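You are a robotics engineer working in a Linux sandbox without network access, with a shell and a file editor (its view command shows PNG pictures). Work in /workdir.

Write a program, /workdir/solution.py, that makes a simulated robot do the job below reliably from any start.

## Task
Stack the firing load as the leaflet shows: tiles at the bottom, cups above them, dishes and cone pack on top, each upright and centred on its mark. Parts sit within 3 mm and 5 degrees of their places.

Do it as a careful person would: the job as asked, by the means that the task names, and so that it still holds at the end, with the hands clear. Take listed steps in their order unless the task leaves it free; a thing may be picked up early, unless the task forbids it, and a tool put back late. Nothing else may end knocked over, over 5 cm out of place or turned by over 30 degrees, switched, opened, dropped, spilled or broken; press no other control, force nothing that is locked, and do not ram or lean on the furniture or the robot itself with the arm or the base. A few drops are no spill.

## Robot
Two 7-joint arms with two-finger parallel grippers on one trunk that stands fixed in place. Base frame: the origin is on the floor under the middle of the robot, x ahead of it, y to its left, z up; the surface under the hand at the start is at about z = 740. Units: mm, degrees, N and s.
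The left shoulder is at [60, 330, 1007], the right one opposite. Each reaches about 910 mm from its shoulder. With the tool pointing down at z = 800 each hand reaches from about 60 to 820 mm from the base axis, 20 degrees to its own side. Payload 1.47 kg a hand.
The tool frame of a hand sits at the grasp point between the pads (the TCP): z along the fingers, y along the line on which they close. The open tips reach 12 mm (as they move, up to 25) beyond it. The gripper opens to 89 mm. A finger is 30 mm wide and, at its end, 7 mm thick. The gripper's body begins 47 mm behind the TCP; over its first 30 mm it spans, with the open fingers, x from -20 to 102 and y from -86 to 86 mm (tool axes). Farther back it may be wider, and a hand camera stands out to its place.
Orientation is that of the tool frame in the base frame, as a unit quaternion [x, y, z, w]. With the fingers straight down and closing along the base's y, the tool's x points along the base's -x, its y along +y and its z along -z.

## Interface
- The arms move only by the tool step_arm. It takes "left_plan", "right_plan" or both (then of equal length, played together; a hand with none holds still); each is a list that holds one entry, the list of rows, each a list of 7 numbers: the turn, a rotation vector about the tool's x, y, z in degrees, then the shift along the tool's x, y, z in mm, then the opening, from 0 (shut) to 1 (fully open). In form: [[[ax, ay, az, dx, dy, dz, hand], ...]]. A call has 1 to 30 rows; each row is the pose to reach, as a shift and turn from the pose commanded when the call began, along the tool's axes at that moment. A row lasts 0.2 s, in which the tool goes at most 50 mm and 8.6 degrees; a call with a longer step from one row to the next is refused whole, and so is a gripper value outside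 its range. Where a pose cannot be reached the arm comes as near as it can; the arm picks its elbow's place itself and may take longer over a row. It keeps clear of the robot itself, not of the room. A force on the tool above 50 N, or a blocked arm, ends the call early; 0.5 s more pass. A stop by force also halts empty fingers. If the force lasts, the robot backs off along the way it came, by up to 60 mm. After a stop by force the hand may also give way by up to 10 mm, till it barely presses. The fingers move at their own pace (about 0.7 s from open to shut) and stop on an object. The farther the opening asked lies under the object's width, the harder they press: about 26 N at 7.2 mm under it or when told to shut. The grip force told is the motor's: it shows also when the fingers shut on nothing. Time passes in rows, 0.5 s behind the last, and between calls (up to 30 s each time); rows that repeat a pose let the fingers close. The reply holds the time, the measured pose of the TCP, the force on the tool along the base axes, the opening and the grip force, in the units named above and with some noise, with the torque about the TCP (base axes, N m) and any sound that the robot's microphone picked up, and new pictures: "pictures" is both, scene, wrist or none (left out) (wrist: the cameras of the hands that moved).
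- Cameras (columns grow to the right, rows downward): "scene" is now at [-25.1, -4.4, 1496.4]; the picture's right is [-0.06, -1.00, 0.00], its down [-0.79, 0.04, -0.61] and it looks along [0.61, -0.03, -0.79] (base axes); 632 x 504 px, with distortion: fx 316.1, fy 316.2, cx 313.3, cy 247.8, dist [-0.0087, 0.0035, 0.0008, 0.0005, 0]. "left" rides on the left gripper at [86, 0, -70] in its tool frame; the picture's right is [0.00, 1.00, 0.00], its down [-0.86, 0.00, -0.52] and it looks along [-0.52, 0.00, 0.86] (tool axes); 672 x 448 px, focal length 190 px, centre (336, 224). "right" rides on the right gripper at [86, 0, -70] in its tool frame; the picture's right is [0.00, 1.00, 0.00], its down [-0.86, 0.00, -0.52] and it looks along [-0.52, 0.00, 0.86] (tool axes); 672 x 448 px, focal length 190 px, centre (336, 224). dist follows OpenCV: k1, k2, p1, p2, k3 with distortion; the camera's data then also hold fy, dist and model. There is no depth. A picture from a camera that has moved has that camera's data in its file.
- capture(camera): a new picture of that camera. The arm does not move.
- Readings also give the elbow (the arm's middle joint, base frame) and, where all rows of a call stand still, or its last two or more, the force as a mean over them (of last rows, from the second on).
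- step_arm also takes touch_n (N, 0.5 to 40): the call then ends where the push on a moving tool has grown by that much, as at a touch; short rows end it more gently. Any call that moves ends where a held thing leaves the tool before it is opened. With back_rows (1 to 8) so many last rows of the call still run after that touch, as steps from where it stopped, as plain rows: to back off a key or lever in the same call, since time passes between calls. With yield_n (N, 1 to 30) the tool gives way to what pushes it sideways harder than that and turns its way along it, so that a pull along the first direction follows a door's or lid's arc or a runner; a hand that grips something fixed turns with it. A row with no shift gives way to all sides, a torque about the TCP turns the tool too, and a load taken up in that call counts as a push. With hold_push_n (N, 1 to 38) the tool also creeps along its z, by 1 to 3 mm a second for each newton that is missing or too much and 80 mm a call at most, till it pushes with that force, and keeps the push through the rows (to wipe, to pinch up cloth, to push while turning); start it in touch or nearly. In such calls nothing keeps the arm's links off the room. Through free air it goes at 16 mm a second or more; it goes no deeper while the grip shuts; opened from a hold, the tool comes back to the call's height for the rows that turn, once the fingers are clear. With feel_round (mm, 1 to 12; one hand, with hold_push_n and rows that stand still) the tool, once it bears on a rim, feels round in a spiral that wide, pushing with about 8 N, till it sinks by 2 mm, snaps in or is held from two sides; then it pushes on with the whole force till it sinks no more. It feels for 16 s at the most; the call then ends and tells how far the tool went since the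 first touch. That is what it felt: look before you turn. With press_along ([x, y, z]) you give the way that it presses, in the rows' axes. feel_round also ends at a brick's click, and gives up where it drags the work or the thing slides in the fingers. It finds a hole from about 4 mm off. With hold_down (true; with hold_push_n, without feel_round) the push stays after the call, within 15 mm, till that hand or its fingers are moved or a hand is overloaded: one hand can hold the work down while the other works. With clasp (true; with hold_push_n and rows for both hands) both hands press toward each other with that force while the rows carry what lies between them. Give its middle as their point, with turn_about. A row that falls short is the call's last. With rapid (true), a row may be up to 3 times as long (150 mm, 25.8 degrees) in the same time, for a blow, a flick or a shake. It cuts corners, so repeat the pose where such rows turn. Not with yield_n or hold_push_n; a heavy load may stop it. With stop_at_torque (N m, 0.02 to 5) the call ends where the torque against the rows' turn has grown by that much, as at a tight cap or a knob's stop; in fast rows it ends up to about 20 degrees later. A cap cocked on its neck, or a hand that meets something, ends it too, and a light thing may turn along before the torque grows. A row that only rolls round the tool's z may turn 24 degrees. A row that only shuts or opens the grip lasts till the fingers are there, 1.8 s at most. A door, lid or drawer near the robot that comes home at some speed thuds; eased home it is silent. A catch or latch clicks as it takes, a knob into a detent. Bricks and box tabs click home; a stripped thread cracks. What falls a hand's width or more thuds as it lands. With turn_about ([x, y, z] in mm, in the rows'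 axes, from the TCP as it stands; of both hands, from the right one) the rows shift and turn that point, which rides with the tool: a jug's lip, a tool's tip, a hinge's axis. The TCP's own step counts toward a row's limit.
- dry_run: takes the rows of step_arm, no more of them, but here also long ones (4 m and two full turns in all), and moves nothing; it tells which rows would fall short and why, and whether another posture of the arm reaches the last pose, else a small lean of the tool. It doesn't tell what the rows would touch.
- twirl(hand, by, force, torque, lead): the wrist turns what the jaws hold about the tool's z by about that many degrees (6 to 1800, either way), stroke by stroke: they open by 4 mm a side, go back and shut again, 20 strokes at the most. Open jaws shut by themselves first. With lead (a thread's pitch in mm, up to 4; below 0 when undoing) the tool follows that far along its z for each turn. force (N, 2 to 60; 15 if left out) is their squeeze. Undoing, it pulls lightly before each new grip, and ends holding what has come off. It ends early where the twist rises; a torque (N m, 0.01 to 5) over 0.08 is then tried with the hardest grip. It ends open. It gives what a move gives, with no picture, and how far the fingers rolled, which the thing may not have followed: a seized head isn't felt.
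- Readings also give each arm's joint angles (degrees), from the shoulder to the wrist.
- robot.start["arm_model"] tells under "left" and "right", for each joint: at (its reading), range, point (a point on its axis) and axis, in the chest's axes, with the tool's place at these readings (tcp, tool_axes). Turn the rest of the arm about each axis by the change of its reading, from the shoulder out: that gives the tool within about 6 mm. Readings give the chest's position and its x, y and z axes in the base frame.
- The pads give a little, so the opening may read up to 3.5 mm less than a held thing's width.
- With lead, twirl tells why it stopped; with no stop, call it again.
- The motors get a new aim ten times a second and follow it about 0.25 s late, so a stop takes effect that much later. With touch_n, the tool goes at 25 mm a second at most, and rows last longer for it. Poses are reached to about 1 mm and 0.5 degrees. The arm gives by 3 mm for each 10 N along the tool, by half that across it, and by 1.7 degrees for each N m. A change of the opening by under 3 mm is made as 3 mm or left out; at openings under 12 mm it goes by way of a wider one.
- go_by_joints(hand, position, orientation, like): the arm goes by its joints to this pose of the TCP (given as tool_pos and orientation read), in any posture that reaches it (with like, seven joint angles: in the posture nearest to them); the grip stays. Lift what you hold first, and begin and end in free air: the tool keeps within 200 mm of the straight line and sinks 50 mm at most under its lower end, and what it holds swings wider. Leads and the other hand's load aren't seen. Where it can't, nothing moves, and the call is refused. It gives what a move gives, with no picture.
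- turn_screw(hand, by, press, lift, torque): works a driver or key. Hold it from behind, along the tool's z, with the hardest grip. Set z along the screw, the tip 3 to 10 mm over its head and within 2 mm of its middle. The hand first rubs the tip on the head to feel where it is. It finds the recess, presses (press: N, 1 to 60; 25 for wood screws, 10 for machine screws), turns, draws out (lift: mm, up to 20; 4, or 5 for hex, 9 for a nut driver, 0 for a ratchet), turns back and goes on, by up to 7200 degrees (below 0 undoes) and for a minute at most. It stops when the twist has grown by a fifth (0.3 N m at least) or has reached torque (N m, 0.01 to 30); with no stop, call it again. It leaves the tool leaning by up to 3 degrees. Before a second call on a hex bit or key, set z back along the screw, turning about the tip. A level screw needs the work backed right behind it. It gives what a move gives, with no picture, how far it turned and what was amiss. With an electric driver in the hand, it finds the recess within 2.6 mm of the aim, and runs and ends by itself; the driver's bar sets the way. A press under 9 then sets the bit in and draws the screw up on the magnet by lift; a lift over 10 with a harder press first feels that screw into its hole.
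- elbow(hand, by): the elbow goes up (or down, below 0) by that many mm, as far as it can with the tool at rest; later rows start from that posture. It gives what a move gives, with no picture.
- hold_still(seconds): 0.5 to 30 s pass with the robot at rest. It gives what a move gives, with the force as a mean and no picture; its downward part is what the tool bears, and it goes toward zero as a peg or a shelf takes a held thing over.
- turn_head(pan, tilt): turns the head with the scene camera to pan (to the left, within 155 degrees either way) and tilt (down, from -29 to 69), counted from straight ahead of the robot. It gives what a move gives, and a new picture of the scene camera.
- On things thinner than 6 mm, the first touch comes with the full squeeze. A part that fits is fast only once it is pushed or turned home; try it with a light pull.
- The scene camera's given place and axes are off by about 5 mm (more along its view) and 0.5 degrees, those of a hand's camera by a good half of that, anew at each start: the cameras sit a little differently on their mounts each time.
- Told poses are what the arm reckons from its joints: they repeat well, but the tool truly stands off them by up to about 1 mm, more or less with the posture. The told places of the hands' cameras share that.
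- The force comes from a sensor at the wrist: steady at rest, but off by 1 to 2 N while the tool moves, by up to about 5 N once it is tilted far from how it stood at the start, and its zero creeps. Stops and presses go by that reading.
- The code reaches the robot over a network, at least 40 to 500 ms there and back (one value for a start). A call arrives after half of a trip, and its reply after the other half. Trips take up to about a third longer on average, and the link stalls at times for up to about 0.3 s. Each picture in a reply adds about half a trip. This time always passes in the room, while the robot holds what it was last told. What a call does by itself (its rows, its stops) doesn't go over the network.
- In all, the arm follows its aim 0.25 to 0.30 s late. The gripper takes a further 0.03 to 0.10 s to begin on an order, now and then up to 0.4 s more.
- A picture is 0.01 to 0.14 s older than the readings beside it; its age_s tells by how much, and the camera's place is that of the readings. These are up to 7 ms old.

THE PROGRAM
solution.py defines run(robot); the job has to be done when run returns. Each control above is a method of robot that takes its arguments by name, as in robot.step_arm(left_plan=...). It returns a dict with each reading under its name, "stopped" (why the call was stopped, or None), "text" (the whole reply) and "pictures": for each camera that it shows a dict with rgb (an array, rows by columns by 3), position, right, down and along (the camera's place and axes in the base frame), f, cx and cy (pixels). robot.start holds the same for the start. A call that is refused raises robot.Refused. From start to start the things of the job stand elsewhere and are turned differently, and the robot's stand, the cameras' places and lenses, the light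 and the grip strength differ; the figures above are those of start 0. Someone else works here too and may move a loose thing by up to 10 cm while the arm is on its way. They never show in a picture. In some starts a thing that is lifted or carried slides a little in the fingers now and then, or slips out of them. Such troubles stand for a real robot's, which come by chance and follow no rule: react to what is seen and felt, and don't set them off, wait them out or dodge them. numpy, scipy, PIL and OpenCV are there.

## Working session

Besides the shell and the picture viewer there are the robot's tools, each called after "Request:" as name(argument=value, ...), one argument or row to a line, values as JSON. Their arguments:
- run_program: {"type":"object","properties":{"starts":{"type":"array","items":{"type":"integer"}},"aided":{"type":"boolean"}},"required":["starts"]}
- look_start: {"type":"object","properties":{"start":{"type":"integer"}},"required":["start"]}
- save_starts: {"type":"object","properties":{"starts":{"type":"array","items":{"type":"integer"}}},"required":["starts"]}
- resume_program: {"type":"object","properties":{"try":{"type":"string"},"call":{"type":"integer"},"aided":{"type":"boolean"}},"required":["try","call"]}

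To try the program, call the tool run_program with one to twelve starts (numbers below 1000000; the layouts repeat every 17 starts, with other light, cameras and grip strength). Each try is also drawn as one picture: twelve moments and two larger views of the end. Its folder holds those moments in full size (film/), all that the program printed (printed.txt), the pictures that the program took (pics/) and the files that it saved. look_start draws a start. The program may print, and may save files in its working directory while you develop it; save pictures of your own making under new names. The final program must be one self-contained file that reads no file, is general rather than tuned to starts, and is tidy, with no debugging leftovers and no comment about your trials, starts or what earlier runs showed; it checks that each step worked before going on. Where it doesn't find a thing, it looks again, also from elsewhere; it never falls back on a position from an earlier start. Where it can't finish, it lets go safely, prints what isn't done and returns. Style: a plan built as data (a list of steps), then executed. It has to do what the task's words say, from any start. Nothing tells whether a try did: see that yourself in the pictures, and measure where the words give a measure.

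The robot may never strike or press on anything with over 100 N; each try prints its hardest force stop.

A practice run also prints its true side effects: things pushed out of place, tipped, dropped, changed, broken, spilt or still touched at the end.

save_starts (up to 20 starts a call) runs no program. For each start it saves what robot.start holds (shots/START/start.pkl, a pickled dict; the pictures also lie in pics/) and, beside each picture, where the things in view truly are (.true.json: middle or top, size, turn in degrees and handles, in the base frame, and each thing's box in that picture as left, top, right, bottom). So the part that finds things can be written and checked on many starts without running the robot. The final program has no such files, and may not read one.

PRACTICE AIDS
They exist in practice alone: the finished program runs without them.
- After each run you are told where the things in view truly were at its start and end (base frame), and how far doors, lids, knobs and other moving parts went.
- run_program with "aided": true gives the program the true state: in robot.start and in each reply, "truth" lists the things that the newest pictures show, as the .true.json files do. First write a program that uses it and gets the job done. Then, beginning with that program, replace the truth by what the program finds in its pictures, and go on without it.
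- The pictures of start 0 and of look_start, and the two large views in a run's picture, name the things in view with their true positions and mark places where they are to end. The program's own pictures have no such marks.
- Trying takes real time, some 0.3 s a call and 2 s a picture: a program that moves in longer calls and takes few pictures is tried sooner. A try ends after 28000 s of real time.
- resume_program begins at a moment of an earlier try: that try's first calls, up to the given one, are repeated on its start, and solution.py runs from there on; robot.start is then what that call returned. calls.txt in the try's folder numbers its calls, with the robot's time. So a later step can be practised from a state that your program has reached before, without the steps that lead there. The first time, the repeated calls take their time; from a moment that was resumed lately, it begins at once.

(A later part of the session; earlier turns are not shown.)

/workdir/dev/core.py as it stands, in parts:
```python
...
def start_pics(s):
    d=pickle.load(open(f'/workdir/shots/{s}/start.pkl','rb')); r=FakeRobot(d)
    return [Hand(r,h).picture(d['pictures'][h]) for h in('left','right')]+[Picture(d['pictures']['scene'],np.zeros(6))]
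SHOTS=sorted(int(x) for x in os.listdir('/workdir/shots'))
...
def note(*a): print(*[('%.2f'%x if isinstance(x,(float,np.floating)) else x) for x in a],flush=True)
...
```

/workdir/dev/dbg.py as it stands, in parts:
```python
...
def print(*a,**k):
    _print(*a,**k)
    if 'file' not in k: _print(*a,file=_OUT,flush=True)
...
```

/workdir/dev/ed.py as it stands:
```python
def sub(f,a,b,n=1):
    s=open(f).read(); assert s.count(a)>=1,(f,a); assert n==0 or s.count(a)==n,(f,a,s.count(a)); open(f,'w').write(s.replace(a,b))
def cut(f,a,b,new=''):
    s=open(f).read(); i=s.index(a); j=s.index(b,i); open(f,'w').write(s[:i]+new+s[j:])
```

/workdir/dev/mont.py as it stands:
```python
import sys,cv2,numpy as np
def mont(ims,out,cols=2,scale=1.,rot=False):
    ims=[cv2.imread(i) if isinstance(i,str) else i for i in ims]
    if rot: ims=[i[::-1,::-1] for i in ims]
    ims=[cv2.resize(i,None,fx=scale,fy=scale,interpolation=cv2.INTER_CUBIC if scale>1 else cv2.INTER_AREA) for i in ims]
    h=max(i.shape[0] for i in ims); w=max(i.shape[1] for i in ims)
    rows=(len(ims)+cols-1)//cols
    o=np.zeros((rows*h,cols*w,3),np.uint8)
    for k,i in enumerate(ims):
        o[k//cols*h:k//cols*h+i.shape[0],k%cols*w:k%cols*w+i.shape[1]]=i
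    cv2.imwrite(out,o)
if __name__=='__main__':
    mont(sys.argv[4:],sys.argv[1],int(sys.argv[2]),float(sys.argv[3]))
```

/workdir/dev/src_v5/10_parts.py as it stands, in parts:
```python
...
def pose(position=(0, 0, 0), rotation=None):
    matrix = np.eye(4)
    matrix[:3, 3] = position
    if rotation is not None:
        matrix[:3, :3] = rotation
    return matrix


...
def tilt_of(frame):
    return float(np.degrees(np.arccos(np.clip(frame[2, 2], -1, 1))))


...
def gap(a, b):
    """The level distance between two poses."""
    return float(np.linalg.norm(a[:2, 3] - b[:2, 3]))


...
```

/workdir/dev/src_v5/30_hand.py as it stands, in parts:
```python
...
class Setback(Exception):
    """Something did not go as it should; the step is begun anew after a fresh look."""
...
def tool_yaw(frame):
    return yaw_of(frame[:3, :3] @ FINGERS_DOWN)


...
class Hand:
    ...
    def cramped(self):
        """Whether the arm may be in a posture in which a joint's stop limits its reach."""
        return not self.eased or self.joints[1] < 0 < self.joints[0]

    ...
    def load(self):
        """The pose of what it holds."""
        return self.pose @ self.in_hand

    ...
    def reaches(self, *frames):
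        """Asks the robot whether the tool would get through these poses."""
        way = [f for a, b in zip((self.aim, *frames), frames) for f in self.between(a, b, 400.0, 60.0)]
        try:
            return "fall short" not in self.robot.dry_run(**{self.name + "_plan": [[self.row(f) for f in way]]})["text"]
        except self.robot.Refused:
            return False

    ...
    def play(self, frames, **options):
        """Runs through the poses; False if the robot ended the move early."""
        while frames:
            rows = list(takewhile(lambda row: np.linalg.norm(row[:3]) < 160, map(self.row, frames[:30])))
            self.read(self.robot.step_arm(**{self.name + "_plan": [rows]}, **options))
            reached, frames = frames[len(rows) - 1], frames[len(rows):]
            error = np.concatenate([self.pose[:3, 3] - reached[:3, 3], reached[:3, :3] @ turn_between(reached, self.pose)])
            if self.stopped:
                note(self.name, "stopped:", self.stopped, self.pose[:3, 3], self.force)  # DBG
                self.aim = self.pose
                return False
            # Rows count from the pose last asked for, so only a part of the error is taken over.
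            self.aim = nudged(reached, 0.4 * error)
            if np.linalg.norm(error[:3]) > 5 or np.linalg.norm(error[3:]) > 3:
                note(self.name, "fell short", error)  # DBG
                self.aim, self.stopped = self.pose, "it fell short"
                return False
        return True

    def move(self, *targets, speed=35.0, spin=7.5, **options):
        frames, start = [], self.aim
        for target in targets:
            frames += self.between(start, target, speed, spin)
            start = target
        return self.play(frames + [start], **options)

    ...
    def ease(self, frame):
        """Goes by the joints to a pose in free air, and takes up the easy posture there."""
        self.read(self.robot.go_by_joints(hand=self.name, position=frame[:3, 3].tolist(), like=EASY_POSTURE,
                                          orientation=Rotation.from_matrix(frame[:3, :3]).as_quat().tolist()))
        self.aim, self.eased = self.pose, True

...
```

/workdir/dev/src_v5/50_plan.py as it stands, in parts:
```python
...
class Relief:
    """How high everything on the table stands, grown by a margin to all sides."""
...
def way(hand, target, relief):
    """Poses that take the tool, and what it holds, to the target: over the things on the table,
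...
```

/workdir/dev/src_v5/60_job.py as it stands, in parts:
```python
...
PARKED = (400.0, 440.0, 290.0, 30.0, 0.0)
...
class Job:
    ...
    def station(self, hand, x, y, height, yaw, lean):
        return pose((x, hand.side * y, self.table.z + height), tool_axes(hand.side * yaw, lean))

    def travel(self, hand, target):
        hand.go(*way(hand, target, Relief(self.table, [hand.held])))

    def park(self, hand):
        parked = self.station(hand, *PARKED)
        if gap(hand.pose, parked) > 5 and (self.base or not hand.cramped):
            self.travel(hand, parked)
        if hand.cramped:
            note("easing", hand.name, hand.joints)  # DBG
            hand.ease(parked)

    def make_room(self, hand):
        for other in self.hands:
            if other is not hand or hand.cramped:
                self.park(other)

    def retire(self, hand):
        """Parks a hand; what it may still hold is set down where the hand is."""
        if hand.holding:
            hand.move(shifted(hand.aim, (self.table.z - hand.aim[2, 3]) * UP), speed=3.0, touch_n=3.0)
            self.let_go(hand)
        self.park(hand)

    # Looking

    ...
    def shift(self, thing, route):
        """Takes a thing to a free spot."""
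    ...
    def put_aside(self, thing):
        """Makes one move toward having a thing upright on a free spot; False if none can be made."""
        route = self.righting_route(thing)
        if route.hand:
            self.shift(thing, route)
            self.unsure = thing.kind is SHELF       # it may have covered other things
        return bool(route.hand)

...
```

Request:
run_program(
  starts=[111,113,114,115],
  aided=true,
)

```text
start 111: the program ran to its end; ended at 1446 s after 616 calls; force stops 0; side effects: none; picture: runs/020_start111/film.png
truly, at the start (base frame, mm): bottom kiln shelf middle [594.0, 67.0, 750.0], turned -174.0 degrees; unfired pink tile middle [420.0, -177.0, 744.0], turned 47.0 degrees; unfired pink tile middle [408.0, -265.0, 744.0], turned 43.0 degrees; short kiln prop middle [643.0, -107.0, 761.0], turned 106.0 degrees; short kiln prop middle [530.0, 203.0, 761.0], turned -147.0 degrees; short kiln prop middle [406.0, 171.0, 761.0], turned 32.0 degrees; slotted kiln shelf middle [651.0, 306.0, 745.0], turned 91.0 degrees; unfired teal cup middle [529.0, -152.0, 762.0], turned -120.0 degrees; unfired teal cup middle [545.0, -275.0, 762.0], turned -127.0 degrees; tall kiln prop middle [619.0, -53.0, 776.0], turned -10.0 degrees; tall kiln prop middle [472.0, -74.0, 776.0], turned -57.0 degrees; tall kiln prop middle [456.0, 118.0, 776.0], turned 76.0 degrees; slotted kiln shelf middle [679.0, -286.0, 745.0], turned 88.0 degrees; unfired yellow dish middle [407.0, -427.0, 750.0], turned 88.0 degrees; unfired yellow dish middle [497.0, -401.0, 750.0], turned 52.0 degrees; cone pack middle [391.0, -40.0, 758.0], turned 9.0 degrees
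truly, at the end (base frame, mm): bottom kiln shelf middle [594.0, 67.0, 750.0], turned -174.0 degrees; unfired pink tile middle [536.0, 62.0, 758.0], turned -175.0 degrees; short kiln prop middle [678.0, 21.0, 775.0], turned -142.0 degrees; short kiln prop middle [523.0, 5.0, 775.0], turned 37.0 degrees; slotted kiln shelf middle [594.0, 68.0, 851.0], turned -174.0 degrees; unfired teal cup middle [655.0, 73.0, 812.0], turned -114.0 degrees; unfired teal cup middle [537.0, 61.0, 812.0], turned -91.0 degrees; tall kiln prop middle [589.0, 121.0, 826.0], turned -9.0 degrees; tall kiln prop middle [679.0, 21.0, 826.0], turned -51.0 degrees; tall kiln prop middle [523.0, 5.0, 826.0], turned 114.0 degrees; slotted kiln shelf middle [595.0, 67.0, 785.0], turned -174.0 degrees; unfired yellow dish middle [653.0, 74.0, 866.0], turned 78.0 degrees; unfired yellow dish middle [536.0, 62.0, 866.0], turned 44.0 degrees; cone pack middle [600.0, 15.0, 874.0], turned -174.0 degrees; corner button middle [579.0, 522.0, 749.0], turned -90.0 degrees; corner button middle [639.0, 522.0, 749.0], turned -90.0 degrees
LETGO tile [ 498. -139.  808.]
At the first tile on the bottom shelf: let go.
  TILTED unfired pink tile [474.0, -174.0, 749.0] -164.0 168 pics 15 26
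SHIFT tile 167 [ 473. -173.  751.] to 90 [ 500. -464.  764.] right 11.4 [(-160, -41), (90, 37)]
SHIFT tile 90 [ 498. -457.  764.] to 30 [ 578. -460.  752.] right 4.6 [(-96, 7), (180, -53)]
LETGO slotted shelf [ 653. -183.  825.]
At the middle shelf on the short props: let go.
LETGO tall prop [653.  -9. 840.]
At the first tall prop on its spigot: let go.
  TILTED tall kiln prop [582.0, -33.0, 752.0] -78.0 90 pics 108 119
SHIFT tall prop 90 [589. -30. 753.] to 90 [ 480. -160.  753.] left 9.8 [(102, -15), (135, -15)]
SHIFT tall prop 90 [ 465. -185.  753.] to 0 [ 500. -180.  741.] right 2.6 [(-135, -60), (-135, 30)]
slid tall prop [ 0.  0. -3.] [0. 0. 0.]
LETGO cone pack [431. -28. 799.]
At the cone pack on the top shelf: let go.
The firing load is stacked.
cpu 129 pictures 191

start 113: the program ran to its end; ended at 1262 s after 574 calls; force stops 0; side effects: none; picture: runs/020_start113/film.png
truly, at the start (base frame, mm): bottom kiln shelf middle [598.0, 55.0, 750.0], turned -108.0 degrees; unfired pink tile middle [436.0, -145.0, 744.0], turned -141.0 degrees; unfired pink tile middle [429.0, -246.0, 744.0], turned -131.0 degrees; short kiln prop middle [407.0, 164.0, 761.0], turned -78.0 degrees; short kiln prop middle [602.0, 224.0, 761.0], turned 157.0 degrees; short kiln prop middle [447.0, 71.0, 761.0], turned -62.0 degrees; slotted kiln shelf middle [673.0, 350.0, 745.0], turned 164.0 degrees; unfired teal cup middle [645.0, -141.0, 762.0], turned -116.0 degrees; unfired teal cup middle [531.0, -151.0, 762.0], turned -90.0 degrees; tall kiln prop middle [499.0, 426.0, 776.0], turned 91.0 degrees; tall kiln prop middle [523.0, 332.0, 776.0], turned -168.0 degrees; tall kiln prop middle [394.0, 56.0, 776.0], turned -19.0 degrees; slotted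 kiln shelf middle [683.0, -319.0, 745.0], turned -36.0 degrees; unfired yellow dish middle [497.0, -392.0, 750.0], turned 151.0 degrees; unfired yellow dish middle [504.0, -238.0, 750.0], turned -89.0 degrees; cone pack middle [432.0, -41.0, 758.0], turned 90.0 degrees
truly, at the end (base frame, mm): bottom kiln shelf middle [598.0, 55.0, 750.0], turned -108.0 degrees; unfired pink tile middle [581.0, -1.0, 758.0], turned 163.0 degrees; short kiln prop middle [626.0, -35.0, 775.0], turned 124.0 degrees; slotted kiln shelf middle [598.0, 57.0, 851.0], turned -108.0 degrees; unfired teal cup middle [581.0, 1.0, 812.0], turned -118.0 degrees; tall kiln prop middle [547.0, 73.0, 826.0], turned 88.0 degrees; tall kiln prop middle [674.0, 115.0, 826.0], turned 174.0 degrees; tall kiln prop middle [627.0, -34.0, 826.0], turned -22.0 degrees; slotted kiln shelf middle [598.0, 57.0, 785.0], turned -107.0 degrees; unfired yellow dish middle [580.0, 1.0, 866.0], turned 148.0 degrees; unfired yellow dish middle [616.0, 113.0, 866.0], turned -91.0 degrees; cone pack middle [649.0, 41.0, 874.0], turned -108.0 degrees; grooved post middle [481.0, -690.0, 804.0], turned -90.0 degrees; corner button middle [579.0, 572.0, 749.0], turned -90.0 degrees; grooved post middle [543.0, -690.0, 804.0], turned 0.0 degrees; square rim middle [609.0, -555.0, 746.0], turned -87.0 degrees
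LETGO short prop [534. 140. 787.]
At the first short prop on its peg: let go.
  TILTED short kiln prop [498.0, 179.0, 752.0] -154.0 91 pics 27 38
SHIFT short prop 90 [501. 171. 753.] to 15 [500. 177. 744.] left 4.3 [(118, -45), (94, 30)]
LETGO tall prop [579. 251. 820.]
At the first tall prop on its spigot: let go.
  TILTED tall kiln prop [506.0, 285.0, 752.0] -104.0 90 pics 86 97
SHIFT tall prop 90 [513. 282. 753.] to 0 [500. 260. 741.] left 2.6 [(166, -60), (154, 30)]
SHIFT cone pack 0 [433. -41. 747.] to 0 [420. -60. 741.] right 3.0 [(0, 0), (0, 0)]
LETGO cone pack [455. -45. 855.]
At the cone pack on the top shelf: let go.
SHIFT cone pack 0 [452. -42. 747.] to 0 [420. -60. 741.] left 2.5 [(56, 8), (0, 8)]
LETGO dish [ 540. -121.  824.]
At the first dish on the top shelf: let go.
The firing load is stacked.
cpu 102 pictures 189

start 114: the program ran to its end; ended at 1422 s after 599 calls; force stops 0; side effects: none; picture: runs/020_start114/film.png
truly, at the start (base frame, mm): bottom kiln shelf middle [612.0, 9.0, 750.0], turned -98.0 degrees; unfired pink tile middle [528.0, -306.0, 744.0], turned 5.0 degrees; unfired pink tile middle [440.0, -297.0, 744.0], turned -31.0 degrees; short kiln prop middle [416.0, 127.0, 761.0], turned 105.0 degrees; short kiln prop middle [427.0, 220.0, 761.0], turned -145.0 degrees; short kiln prop middle [537.0, 367.0, 761.0], turned -93.0 degrees; slotted kiln shelf middle [631.0, 252.0, 745.0], turned -8.0 degrees; unfired teal cup middle [609.0, -240.0, 762.0], turned -104.0 degrees; unfired teal cup middle [522.0, -172.0, 762.0], turned -119.0 degrees; tall kiln prop middle [410.0, 280.0, 776.0], turned 5.0 degrees; tall kiln prop middle [475.0, -77.0, 776.0], turned -172.0 degrees; tall kiln prop middle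 [452.0, -13.0, 776.0], turned -26.0 degrees; slotted kiln shelf middle [704.0, -401.0, 745.0], turned -85.0 degrees; unfired yellow dish middle [400.0, -465.0, 750.0], turned -108.0 degrees; unfired yellow dish middle [535.0, -443.0, 750.0], turned 19.0 degrees; cone pack middle [426.0, -187.0, 758.0], turned 154.0 degrees
truly, at the end (base frame, mm): bottom kiln shelf middle [612.0, 9.0, 750.0], turned -98.0 degrees; unfired pink tile middle [604.0, -50.0, 758.0], turned -8.0 degrees; short kiln prop middle [654.0, -76.0, 775.0], turned 73.0 degrees; short kiln prop middle [558.0, 17.0, 775.0], turned -101.0 degrees; slotted kiln shelf middle [611.0, 8.0, 851.0], turned -98.0 degrees; unfired teal cup middle [604.0, -50.0, 812.0], turned -62.0 degrees; tall kiln prop middle [676.0, 79.0, 826.0], turned -4.0 degrees; tall kiln prop middle [654.0, -75.0, 826.0], turned -165.0 degrees; tall kiln prop middle [558.0, 16.0, 826.0], turned -19.0 degrees; slotted kiln shelf middle [612.0, 9.0, 785.0], turned -98.0 degrees; unfired yellow dish middle [603.0, -50.0, 866.0], turned -87.0 degrees; unfired yellow dish middle [620.0, 67.0, 866.0], turned 25.0 degrees; cone pack middle [664.0, 1.0, 874.0], turned -98.0 degrees; corner button middle [579.0, 522.0, 749.0], turned -90.0 degrees; corner button middle [639.0, 522.0, 749.0], turned -90.0 degrees; grooved post middle [481.0, -740.0, 804.0], turned -90.0 degrees
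LETGO tile [ 487. -200.  807.]
At the first tile on the bottom shelf: let go.
SHIFT tile 0 [ 481. -212.  745.] to 0 [ 480. -260.  740.] right 10.7 [(-116, -42), (180, -42)]
LETGO cup [ 550. -100.  817.]
At the first cup on the middle shelf: let go.
  TILTED unfired teal cup [566.0, -185.0, 762.0] -161.0 87 pics 73 84
SHIFT cup 90 [ 565. -185.  763.] to 15 [ 494. -259.  746.] right 4.6 [(-73, -38), (-12, 37)]
LETGO tall prop [492. 217. 809.]
At the first tall prop on its spigot: let go.
  TILTED tall kiln prop [503.0, 275.0, 752.0] -11.0 90 pics 105 116
SHIFT tall prop 90 [501. 265. 752.] to 0 [500. 340. 740.] left 3.9 [(80, -53), (64, 37)]
At the top shelf on the tall props: the slotted shelf is not where it was.
LETGO cone pack [ 459. -159.  798.]
At the cone pack on the top shelf: let go.
The firing load is stacked.
cpu 122 pictures 200

start 115: the program ran to its end; ended at 1448 s after 578 calls; force stops 0; side effects: none; picture: runs/020_start115/film.png
truly, at the start (base frame, mm): bottom kiln shelf middle [659.0, -20.0, 750.0], turned -90.0 degrees; unfired pink tile middle [507.0, -27.0, 744.0], turned -77.0 degrees; unfired pink tile middle [541.0, -110.0, 744.0], turned 167.0 degrees; short kiln prop middle [430.0, 161.0, 761.0], turned -164.0 degrees; short kiln prop middle [530.0, 254.0, 761.0], turned -158.0 degrees; short kiln prop middle [443.0, 326.0, 761.0], turned -77.0 degrees; slotted kiln shelf middle [697.0, 275.0, 745.0], turned -84.0 degrees; unfired teal cup middle [651.0, -206.0, 762.0], turned -95.0 degrees; unfired teal cup middle [573.0, -214.0, 762.0], turned -95.0 degrees; tall kiln prop middle [546.0, 32.0, 776.0], turned 113.0 degrees; tall kiln prop middle [473.0, 241.0, 776.0], turned -10.0 degrees; tall kiln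 prop middle [692.0, 111.0, 776.0], turned 77.0 degrees; slotted kiln shelf middle [800.0, -336.0, 745.0], turned 2.0 degrees; unfired yellow dish middle [476.0, -318.0, 750.0], turned 165.0 degrees; unfired yellow dish middle [612.0, -312.0, 750.0], turned -79.0 degrees; cone pack middle [551.0, 181.0, 758.0], turned 55.0 degrees
truly, at the end (base frame, mm): bottom kiln shelf middle [659.0, -20.0, 750.0], turned -90.0 degrees; unfired pink tile middle [659.0, -80.0, 758.0], turned -90.0 degrees; unfired pink tile middle [659.0, 39.0, 758.0], turned 180.0 degrees; short kiln prop middle [713.0, -98.0, 775.0], turned -164.0 degrees; short kiln prop middle [605.0, -20.0, 775.0], turned 142.0 degrees; short kiln prop middle [713.0, 57.0, 775.0], turned -121.0 degrees; slotted kiln shelf middle [684.0, 207.0, 745.0], turned -85.0 degrees; unfired teal cup middle [651.0, -206.0, 762.0], turned -95.0 degrees; unfired teal cup middle [573.0, -214.0, 762.0], turned -95.0 degrees; tall kiln prop middle [546.0, 32.0, 776.0], turned 113.0 degrees; tall kiln prop middle [473.0, 241.0, 776.0], turned -10.0 degrees; tall kiln prop middle [500.0, 100.0, 776.0], turned -142.0 degrees; slotted kiln shelf middle [800.0, -336.0, 745.0], turned 2.0 degrees; unfired yellow dish middle [476.0, -318.0, 750.0], turned 165.0 degrees; unfired yellow dish middle [612.0, -312.0, 750.0], turned -79.0 degrees; cone pack middle [551.0, 181.0, 758.0], turned 55.0 degrees
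At the first short prop on its peg: the short prop is not where it was.
LETGO slotted shelf [684. 174. 836.]
At the middle shelf on the short props: let go.
To be done again: the first short prop on its peg.
To be done again: the first tile on the bottom shelf.
  TILTED short kiln prop [771.0, 33.0, 752.0] -160.0 91 pics 62 73
  TILTED tall kiln prop [657.0, 93.0, 752.0] 95.0 90 pics 62 73
SHIFT short prop 90 [769.  41. 752.] to 90 [493. -49. 752.] right 11.7 [(-159, -45), (-147, -45)]
SHIFT short prop 90 [492. -66. 752.] to 15 [497. -58. 743.] right 3.4 [(123, 15), (153, -60)]
SHIFT tall prop 90 [667.  94. 752.] to 90 [488. 102. 752.] left 8.9 [(94, -30), (94, -30)]
SHIFT tall prop 90 [460. 102. 752.] to 0 [500. 100. 740.] left 2.4 [(3, 30), (154, -60)]
At the check of the bottom shelf: the right hand stopped on its way: it fell short.
At the check of the bottom shelf: the right hand stopped on its way: it fell short.
At the check of the bottom shelf: the right hand stopped on its way: it fell short.
At the check of the bottom shelf: the right hand stopped on its way: it fell short.
At the check of the bottom shelf: the right hand stopped on its way: it fell short.
At the check of the bottom shelf: the right hand stopped on its way: it fell short.
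At the check of the bottom shelf: the right hand stopped on its way: it fell short.
At the check of the bottom shelf: the right hand stopped on its way: it fell short.
At the check of the bottom shelf: the right hand stopped on its way: it fell short.
At the check of the bottom shelf: the right hand stopped on its way: it fell short.
At the check of the bottom shelf: the right hand stopped on its way: it fell short.
Not done: the check of the bottom shelf; the middle shelf on the short props; the first cup on the middle shelf; the second cup on the middle shelf; the first tall prop on its spigot; the second tall prop on its spigot; the third tall prop on its spigot; the check of the middle shelf; the top shelf on the tall props; the cone pack on the top shelf; the first dish on the top shelf; the second dish on the top shelf; the check of the top shelf.
cpu 105 pictures 193
```

```bash
grep == /tmp/d0.txt
```

```text
== 1 z 740.5 [] 16 32.1s worst [1.45 0.48]
== 3 z 740.4 [] 16 29.6s worst [1.15 0.85]
== 5 z 740.9 [] 16 33.6s worst [2.3 0.5]
== 7 z 740.4 [] 16 25.8s worst [1.03 0.4 ]
== 9 z 740.2 [] 16 33.1s worst [1.59 0.42]
== 11 z 740.4 [] 16 34.4s worst [1.61 0.68]
== 13 z 740.7 [] 16 38.2s worst [1.96 0.48]
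== 15 z 740.0 [] 16 39.6s worst [0.97 0.46]
```

```bash
cd /workdir; grep -n "fell short\|easing\|At the check" runs/020_start115/notes.txt | head -30; tail -n 40 runs/020_start115/calls.txt | cut -c1-200 | head -5; python3 - <<'EOF'
import sys; sys.path.insert(0,'/workdir/dev')
from core import *
d=pickle.load(open('runs/020_start115/log.pkl','rb'))['log']
for i,e in enumerate(d):
    if 88<i<125 and e['hand']=='right': print(i,e['tag'],e['tool'][:3,3].round(),round(tool_yaw(e['tool'])),round(180-tilt_of(e['tool'])),np.round(e['joints']))
m=pickle.load(open('shots/0/start.pkl','rb'))['arm_model']
print(m['right']['range'])
print([ (n,P[:2,3].round()) for n,P in pickle.load(open('dev/table13.pkl','rb'))['things'] if 'shelf' in n])
EOF
```

```text
1:easing left [61.5, -27.0, -23.4, 120.9, -10.5, 84.3, -138.5]
2:easing right [-52.4, 42.4, 82.1, 93.6, -42.4, 82.0, -145.8]
382:right fell short [ -60.3  -105.14   43.42    0.34   -0.34   -7.68]
383:At the check of the bottom shelf: the right hand stopped on its way: it fell short.
384:right fell short [ -0.3   -1.24 -47.24   0.08  -0.47   0.07]
385:right fell short [ 26.5  -78.2   -1.04 -12.21  -8.52  58.71]
386:At the check of the bottom shelf: the right hand stopped on its way: it fell short.
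387:right fell short [ 27.2  -77.8   -0.94 -11.96  -8.6   59.19]
388:At the check of the bottom shelf: the right hand stopped on its way: it fell short.
389:right fell short [ 26.4  -78.    -0.34 -12.14  -8.44  59.19]
390:At the check of the bottom shelf: the right hand stopped on its way: it fell short.
391:right fell short [ 26.8  -78.1   -0.34 -12.21  -8.52  58.96]
392:At the check of the bottom shelf: the right hand stopped on its way: it fell short.
393:right fell short [ 26.8  -78.6   -0.44 -12.05  -8.52  59.19]
394:At the check of the bottom shelf: the right hand stopped on its way: it fell short.
395:right fell short [ 25.9  -78.    -0.34 -12.14  -8.27  58.83]
396:At the check of the bottom shelf: the right hand stopped on its way: it fell short.
397:right fell short [ 26.5  -77.9   -0.54 -11.79  -8.42  58.98]
398:At the check of the bottom shelf: the right hand stopped on its way: it fell short.
399:right fell short [ 26.3  -77.7   -0.94 -12.14  -8.27  58.83]
400:At the check of the bottom shelf: the right hand stopped on its way: it fell short.
401:right fell short [ 26.6  -77.3   -0.44 -12.04  -8.52  58.97]
402:At the check of the bottom shelf: the right hand stopped on its way: it fell short.
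403:right fell short [ 26.2  -77.8    0.06 -12.22  -8.53  58.94]
404:At the check of the bottom shelf: the right hand stopped on its way: it fell short.
539 1336.7 s step_arm
540 1336.9 s capture
541 1343.8 s step_arm
542 1345.5 s step_arm
543 1345.7 s capture
109  [ 499. -380.  969.] -20 0 [  33.   37.  -64.   87. -146.  -78.  -14.]
110  [ 599. -330.  950.] -90 0 [  17.   64.  -67.   42. -124.  -96.   69.]
111  [ 600. -261.  941.] 180 20 [  52.   53.  -82.   88. -116.  -68.  146.]
118  [ 500. -380.  970.] -20 0 [  29.   34.  -56.   86. -151.  -76.  -10.]
119  [ 600. -330.  950.] -90 0 [  17.   63.  -64.   42. -127.  -95.   70.]
120  [ 600. -260.  940.] -180 20 [  52.   54.  -83.   88. -115.  -68.  145.]
[[-175.0, 175.0], [-116.0, 118.0], [-175.0, 175.0], [-3.0, 181.0], [-175.0, 175.0], [-95.0, 178.0], [-175.0, 175.0]]
[('bottom shelf', array([658., -21.])), ('slotted shelf', array([696., 274.])), ('slotted shelf', array([ 799., -336.]))]
```

```bash
cd /workdir; python3 - <<'EOF'
import sys; sys.path.insert(0,'/workdir/dev')
from core import *
d=pickle.load(open('runs/020_start115/log.pkl','rb'))['log']
for i,e in enumerate(d):
    if i<112 and e['hand']=='right': print(i,e['tag'],e['held'],e['tool'][:3,3].round(),round(tool_yaw(e['tool'])),round(180-tilt_of(e['tool'])),np.round(e['joints']))
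import collections
for run in sorted(glob.glob('runs/017_*')+glob.glob('runs/020_*')+glob.glob('runs/019_*')):
    if not os.path.exists(run+'/log.pkl'): continue
    d=pickle.load(open(run+'/log.pkl','rb'))['log']
    print(run,[ (h,collections.Counter(tuple(np.sign(np.array(e['joints'])[[0,1,2,5]]).astype(int).tolist()) for e in d if e['hand']==h).most_common(4)) for h in('left','right')])
EOF
```

```text
6  None [ 500. -380.  970.] -20 0 [ -94.   41.  104.  119.  -41.   77. -134.]
7  None [ 600. -330.  950.] -90 0 [-57.  31.  69. 101. -31.  70. -69.]
8  None [ 600. -260.  939.] 180 20 [-50.   8.  59. 124. -17.  34.  20.]
9  None [ 560. -150.  940.] 95 0 [-22.  18.  47. 105. -15.  63. 115.]
10  None [540. -40. 930.] -110 15 [-39.  39.  79. 110. -37.  53. -16.]
11  None [580. -60. 930.] 0 20 [ -35.   47.   84.  108.  -69.   65. -109.]
18 hover None [507. -27. 810.] 13 0 [ -26.   61.   76.  106.  -64.   70. -121.]
19 round None [508. -28. 766.] 13 0 [ -24.   64.   72.  107.  -69.   67. -119.]
20 gripped None [507. -28. 766.] 13 0 [ -24.   64.   72.  107.  -69.   67. -119.]
21  tile [659. -78. 797.] 1 0 [ -16.   70.   69.   74.  -64.   77. -129.]
22 down tile [660. -78. 780.] 0 0 [ -15.   71.   67.   74.  -64.   75. -129.]
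23 down tile [659. -80. 780.] 0 0 [ -16.   71.   67.   74.  -64.   75. -129.]
24 after None [658. -79. 825.] 0 0 [ -16.   67.   69.   74.  -61.   78. -130.]
32  None [ 500. -380.  969.] -20 0 [ -89.   54.  107.  118.  -51.   86. -127.]
33  None [ 600. -330.  950.] -90 0 [-61.  40.  79.  99. -41.  76. -63.]
34  None [ 600. -260.  940.] 180 20 [-64.  13.  74. 123. -27.  35.  27.]
35  None [ 560. -150.  940.] 95 0 [-27.  20.  53. 105. -18.  64. 117.]
36  None [540. -40. 930.] -110 15 [-40.  45.  83. 110. -44.  56. -12.]
37  None [580. -60. 930.] 0 20 [ -36.   51.   87.  108.  -73.   69. -108.]
44 hover None [430. 162. 826.] 0 0 [  9.  60.  67.  86. -57.  73. -97.]
45 round None [430. 161. 770.] 0 0 [ 10.  64.  63.  87. -60.  67. -96.]
46 gripped None [430. 161. 770.] 0 0 [ 10.  64.  63.  87. -60.  67. -96.]
47 hold short prop [714. -97. 824.] 0 0 [  -6.   69.   60.   54.  -55.   80. -141.]
48 hold short prop [713. -97. 795.] 0 0 [  -7.   72.   61.   55.  -58.   78. -140.]
49 after None [713. -97. 840.] 0 0 [  -6.   69.   61.   53.  -56.   82. -141.]
56 review None [640. -19. 864.] 0 0 [  -5.   59.   60.   69.  -49.   78. -129.]
57 review None [639. -19. 864.] -90 0 [ -0.  53.  48.  70. -39.  73. -43.]
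68  None [ 500. -380.  969.] -20 0 [ -93.   44.  105.  119.  -44.   79. -132.]
69  None [ 600. -330.  950.] -90 0 [-58.  33.  72. 100. -33.  71. -68.]
70  None [ 600. -260.  940.] 180 20 [-53.   8.  62. 124. -18.  34.  21.]
71  None [ 560. -150.  940.] 95 0 [-23.  18.  48. 105. -15.  63. 115.]
72  None [540. -40. 929.] -110 15 [-39.  41.  80. 110. -40.  54. -15.]
73  None [579. -60. 930.] 0 20 [ -36.   49.   85.  108.  -71.   67. -109.]
74 hover None [766.  31. 816.] -159 45 [ 22.  56.   2.  76. -50.   5.  51.]
75 round None [766.  30. 770.] -160 45 [ 25.  62.  -2.  72. -50.   2.  54.]
76 gripped None [766.  30. 770.] -160 45 [ 26.  62.  -4.  73. -50.   1.  56.]
77  None [498. -69. 815.] -147 45 [ 76.  35. -57. 146. -38. -45.  45.]
78 hover None [496. -72. 817.] 124 15 [ 43.  22. -18. 116.  29.  49.  62.]
79 round None [496. -73. 772.] 123 15 [ 41.  27. -16. 117.  33.  44.  58.]
80 gripped None [496. -72. 772.] 123 15 [ 41.  27. -16. 117.  33.  44.  58.]
81  None [485. -52. 829.] 153 60 [112.  43. -64. 130. -49.  29. 129.]
109  None [ 499. -380.  969.] -20 0 [  33.   37.  -64.   87. -146.  -78.  -14.]
110  None [ 599. -330.  950.] -90 0 [  17.   64.  -67.   42. -124.  -96.   69.]
111  None [ 600. -261.  941.] 180 20 [  52.   53.  -82.   88. -116.  -68.  146.]
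runs/017_start47 [('left', [((-1, 1, 1, 1), 54), ((-1, -1, 1, 1), 6), ((1, 1, 1, 1), 5)]), ('right', [((-1, 1, 1, 1), 56), ((1, 1, 1, 1), 21), ((1, 1, -1, 1), 4), ((-1, -1, 1, 1), 1)])]
runs/017_start48 [('left', [((-1, 1, 1, 1), 64), ((1, 1, 1, 1), 11)]), ('right', [((-1, 1, 1, 1), 42), ((1, 1, 1, 1), 10)])]
runs/017_start49 [('left', [((-1, 1, 1, 1), 37), ((1, 1, 1, 1), 7)]), ('right', [((-1, 1, 1, 1), 97)])]
runs/017_start50 [('left', [((-1, 1, 1, 1), 106), ((1, 1, 1, 1), 12), ((-1, -1, 1, 1), 12)]), ('right', [((-1, 1, 1, 1), 92), ((1, 1, 1, 1), 7)])]
runs/017_start52 [('left', [((-1, 1, 1, 1), 54), ((1, 1, 1, 1), 9)]), ('right', [((-1, 1, 1, 1), 75), ((1, 1, 1, 1), 10)])]
runs/017_start53 [('left', [((-1, 1, 1, 1), 78), ((1, 1, 1, 1), 22), ((-1, -1, 1, 1), 4)]), ('right', [((-1, 1, 1, 1), 19), ((1, 1, 1, 1), 11)])]
runs/017_start56 [('left', [((-1, 1, 1, 1), 82)]), ('right', [((-1, 1, 1, 1), 110), ((1, 1, 1, 1), 3)])]
runs/019_start105 [('left', [((-1, 1, 1, 1), 39), ((1, 1, 1, 1), 3), ((-1, -1, 1, 1), 3)]), ('right', [((-1, 1, 1, 1), 54), ((1, 1, 1, 1), 6)])]
runs/019_start107 [('left', [((-1, 1, 1, 1), 37), ((-1, -1, 1, 1), 6), ((1, 1, 1, 1), 3)]), ('right', [((-1, 1, 1, 1), 50), ((1, 1, 1, 1), 6), ((-1, -1, 1, 1), 2)])]
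runs/019_start109 [('left', [((-1, 1, 1, 1), 33), ((-1, -1, 1, 1), 18), ((1, 1, 1, 1), 6)]), ('right', [((-1, 1, 1, 1), 45), ((-1, -1, 1, 1), 3)])]
runs/019_start110 [('left', [((-1, 1, 1, 1), 38), ((-1, -1, 1, 1), 14), ((1, 1, 1, 1), 2)]), ('right', [((-1, 1, 1, 1), 51)])]
runs/019_start112 [('left', [((-1, 1, 1, 1), 44), ((-1, -1, 1, 1), 5), ((1, 1, 1, 1), 5)]), ('right', [((-1, 1, 1, 1), 47), ((-1, -1, 1, 1), 1)])]
runs/020_start111 [('left', [((-1, 1, 1, 1), 75), ((1, 1, 1, 1), 27), ((-1, -1, 1, 1), 2)]), ('right', [((-1, 1, 1, 1), 80), ((1, 1, 1, 1), 7)])]
runs/020_start113 [('left', [((-1, 1, 1, 1), 48), ((-1, -1, 1, 1), 36), ((1, 1, -1, 1), 30), ((1, 1, 1, 1), 12)]), ('right', [((-1, 1, 1, 1), 50), ((1, 1, 1, 1), 10)])]
runs/020_start114 [('left', [((-1, 1, 1, 1), 76), ((1, 1, 1, 1), 10), ((-1, -1, 1, 1), 1)]), ('right', [((-1, 1, 1, 1), 88), ((-1, -1, 1, 1), 15), ((1, 1, 1, 1), 10)])]
runs/020_start115 [('left', [((-1, 1, 1, 1), 118), ((1, 1, 1, 1), 4)]), ('right', [((1, 1, -1, -1), 31), ((-1, 1, 1, 1), 30), ((1, 1, -1, 1), 6), ((1, 1, 1, 1), 4)])]
```

```bash
cd /workdir; grep -c "fell short" runs/017_*/notes.txt runs/020_*/notes.txt runs/019_*/notes.txt | tr '\n' ' '; awk '/capture/{n++; if(n==82||n==110||n==112) print n, $0}' runs/020_start115/calls.txt; cat > solution.py <<'EOF'
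import numpy as np
from scipy.spatial.transform import Rotation
EASY=[-100.0, 35.0, 120.0, 120.0, -25.0, 85.0, -135.0]
def run(robot):
    s=robot.start
    print(s['right_tool_pos'],s['right_orientation'],s['right_joint angles'])
    q=(Rotation.from_euler('z',-30,degrees=True)*Rotation.from_quat([0,1,0,0])).as_quat().tolist()
    for i in range(2):
        try:
            r=robot.go_by_joints(hand='right',position=[400,-440,1030],orientation=q,like=EASY); print(r['text'][:900])
        except robot.Refused as e: print('refused',e)
EOF
```

```text
runs/017_start47/notes.txt:0 runs/017_start48/notes.txt:0 runs/017_start49/notes.txt:0 runs/017_start50/notes.txt:0 runs/017_start51/notes.txt:0 runs/017_start52/notes.txt:0 runs/017_start53/notes.txt:0 runs/017_start54/notes.txt:0 runs/017_start55/notes.txt:0 runs/017_start56/notes.txt:0 runs/017_start57/notes.txt:0 runs/017_start62/notes.txt:0 runs/020_start111/notes.txt:0 runs/020_start113/notes.txt:0 runs/020_start114/notes.txt:0 runs/020_start115/notes.txt:23 runs/019_start105/notes.txt:0 runs/019_start107/notes.txt:0 runs/019_start109/notes.txt:0 runs/019_start110/notes.txt:0 runs/019_start112/notes.txt:0 82 262 628.7 s capture
110 364 844.6 s capture
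112 368 854.8 s capture
```

Request:
resume_program(
  try="020_start115",
  call=364,
)

```text
start 115: the program ran to its end; ended at 851 s after 2 calls; force stops 0; side effects: none; picture: runs/021_start115/film.png
truly, at the start (base frame, mm): bottom kiln shelf middle [659.0, -20.0, 750.0], turned -90.0 degrees; unfired pink tile middle [507.0, -27.0, 744.0], turned -77.0 degrees; unfired pink tile middle [541.0, -110.0, 744.0], turned 167.0 degrees; short kiln prop middle [430.0, 161.0, 761.0], turned -164.0 degrees; short kiln prop middle [530.0, 254.0, 761.0], turned -158.0 degrees; short kiln prop middle [443.0, 326.0, 761.0], turned -77.0 degrees; slotted kiln shelf middle [697.0, 275.0, 745.0], turned -84.0 degrees; unfired teal cup middle [651.0, -206.0, 762.0], turned -95.0 degrees; unfired teal cup middle [573.0, -214.0, 762.0], turned -95.0 degrees; tall kiln prop middle [546.0, 32.0, 776.0], turned 113.0 degrees; tall kiln prop middle [473.0, 241.0, 776.0], turned -10.0 degrees; tall kiln prop middle [692.0, 111.0, 776.0], turned 77.0 degrees; slotted kiln shelf middle [800.0, -336.0, 745.0], turned 2.0 degrees; unfired yellow dish middle [476.0, -318.0, 750.0], turned 165.0 degrees; unfired yellow dish middle [612.0, -312.0, 750.0], turned -79.0 degrees; cone pack middle [551.0, 181.0, 758.0], turned 55.0 degrees
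truly, at the end (base frame, mm): bottom kiln shelf middle [659.0, -20.0, 750.0], turned -90.0 degrees; unfired pink tile middle [659.0, -80.0, 758.0], turned -90.0 degrees; unfired pink tile middle [659.0, 39.0, 758.0], turned 180.0 degrees; short kiln prop middle [713.0, -98.0, 775.0], turned -164.0 degrees; short kiln prop middle [605.0, -20.0, 775.0], turned 142.0 degrees; short kiln prop middle [713.0, 57.0, 775.0], turned -121.0 degrees; slotted kiln shelf middle [684.0, 207.0, 745.0], turned -85.0 degrees; unfired teal cup middle [651.0, -206.0, 762.0], turned -95.0 degrees; unfired teal cup middle [573.0, -214.0, 762.0], turned -95.0 degrees; tall kiln prop middle [546.0, 32.0, 776.0], turned 113.0 degrees; tall kiln prop middle [473.0, 241.0, 776.0], turned -10.0 degrees; tall kiln prop middle [500.0, 100.0, 776.0], turned -142.0 degrees; slotted kiln shelf middle [800.0, -336.0, 745.0], turned 2.0 degrees; unfired yellow dish middle [476.0, -318.0, 750.0], turned 165.0 degrees; unfired yellow dish middle [612.0, -312.0, 750.0], turned -79.0 degrees; cone pack middle [551.0, 181.0, 758.0], turned 55.0 degrees
[499.2, -380.1, 969.4] [0.175, 0.985, 0.001, 0.001] [33.0, 37.1, -64.4, 86.7, -146.0, -77.5, -14.0]
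time: 849.7
left_tool_pos: [400.4, 440.3, 1030.5]
left_orientation: [-0.257, 0.966, 0.0, -0.001]
left_wrist_force: [-0.5, 0.2, -0.3]
left_wrist_torque: [-0.03, -0.07, 0.0]
left_gripper_width: 88.8
left_grasp_force: 0.1
left_joint angles: [-105.5, 68.3, 126.4, 124.1, -50.5, 104.5, -119.2]
left_elbow: [30.9, 592.0, 1144.1]
right_tool_pos: [399.4, -439.5, 1030.2]
right_orientation: [0.261, 0.965, 0.0, 0.001]
right_wrist_force: [-0.1, -0.1, 0.0]
right_wrist_torque: [0.02, -0.02, 0.01]
right_gripper_width: 88.8
right_grasp_force: 0.0
right_joint angles: [-120.4, 52.0, 126.9, 126.6, -39.2, 90.7, -130.2]
right_elbow: [-10.9, -534.1, 1211.8]
chest position: [0.1, 0.0, 1007.2]
chest axes: [[1.0, -0.0001, 0.0], [0.0001, 1.0, 0.0], [0.0, 0.0, 1.0]]
head pan, tilt: [-1.2, 50.0]
time: 850.7
left_tool_pos: [400.4, 440.4, 1030.5]
left_orientation: [-0.257, 0.966, 0.0, -0.001]
left_wrist_force: [-0.5, 0.1, -0.3]
left_wrist_torque: [-0.02, -0.06, 0.0]
left_gripper_width: 88.8
left_grasp_force: 0.0
left_joint angles: [-105.5, 68.3, 126.4, 124.1, -50.5, 104.5, -119.2]
left_elbow: [31.2, 593.0, 1144.2]
right_tool_pos: [399.9, -439.5, 1029.9]
right_orientation: [0.261, 0.965, 0.0, 0.001]
right_wrist_force: [-0.1, -0.3, 0.0]
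right_wrist_torque: [0.05, -0.01, 0.01]
right_gripper_width: 88.8
right_grasp_force: 0.0
right_joint angles: [-118.3, 54.0, 126.4, 126.3, -40.8, 92.3, -128.6]
right_elbow: [-6.0, -542.9, 1203.9]
chest position: [0.1, -0.1, 1007.2]
chest axes: [[1.0, 0.0, 0.0], [0.0, 1.0, 0.0001], [0.0, -0.0001, 1.0]]
head pan, tilt: [-1.2, 50.0]
```

```bash
cd /workdir; python3 - <<'EOF'
import sys; sys.path.insert(0,'/workdir/dev')
from core import *
A=np.array([[*d['left_tool_pos'],*d['right_tool_pos']] for d in (pickle.load(open(f'shots/{s}/start.pkl','rb')) for s in SHOTS)])
print(A.min(0),A.max(0))
from ed import *
f='src/30_hand.py'
sub(f,"return not self.eased or self.joints[1] < 0 < self.joints[0]","return not self.eased or self.joints[1] < 0 < self.joints[0] or self.joints[5] < 0")
sub(f,'self.aim, self.stopped = self.pose, "it fell short"','self.aim, self.stopped, self.eased = self.pose, "it fell short", False')
f='src/60_job.py'
cut(f,"    def park(self","    def make_room",'''    def park(self, hand):
        parked = self.station(hand, *PARKED)
        if hand.cramped:
            note("easing", hand.name, hand.joints)  # DBG
            if self.base:
                self.back_out(hand, parked)
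            hand.ease(parked)
        elif gap(hand.pose, parked) > 5:
            self.travel(hand, parked)

    def back_out(self, hand, parked):
        """Takes a cramped arm into free air, without turning the hand if the arm can't do that."""
        (x, y, _), axes = hand.aim[:3, 3], hand.aim[:3, :3]
        for target in (parked, pose(parked[:3, 3], axes), pose((min(x, parked[0, 3]), y, parked[2, 3]), axes)):
            frames = way(hand, target, Relief(self.table, [hand.held]))
            if hand.reaches(*frames[::3], target):
                break
        if not hand.move(*frames) and hand.pose[2, 3] < parked[2, 3] - 70.0:
            raise Setback(f"the {hand.name} hand does not get clear of the work")

''')
sub(f,'''            self.shift(thing, route)
            self.unsure''','''            self.shift(thing, route)
            route.hand.eased = False
            self.unsure''')
EOF
python3 dev/build.py dev/stress.py
```

```text
[ 372.   118.7  979.6  366.3 -272.6  979.6] [ 560.3  422.7 1084.5  574.8    7.7 1086.2]
2262 lines
```

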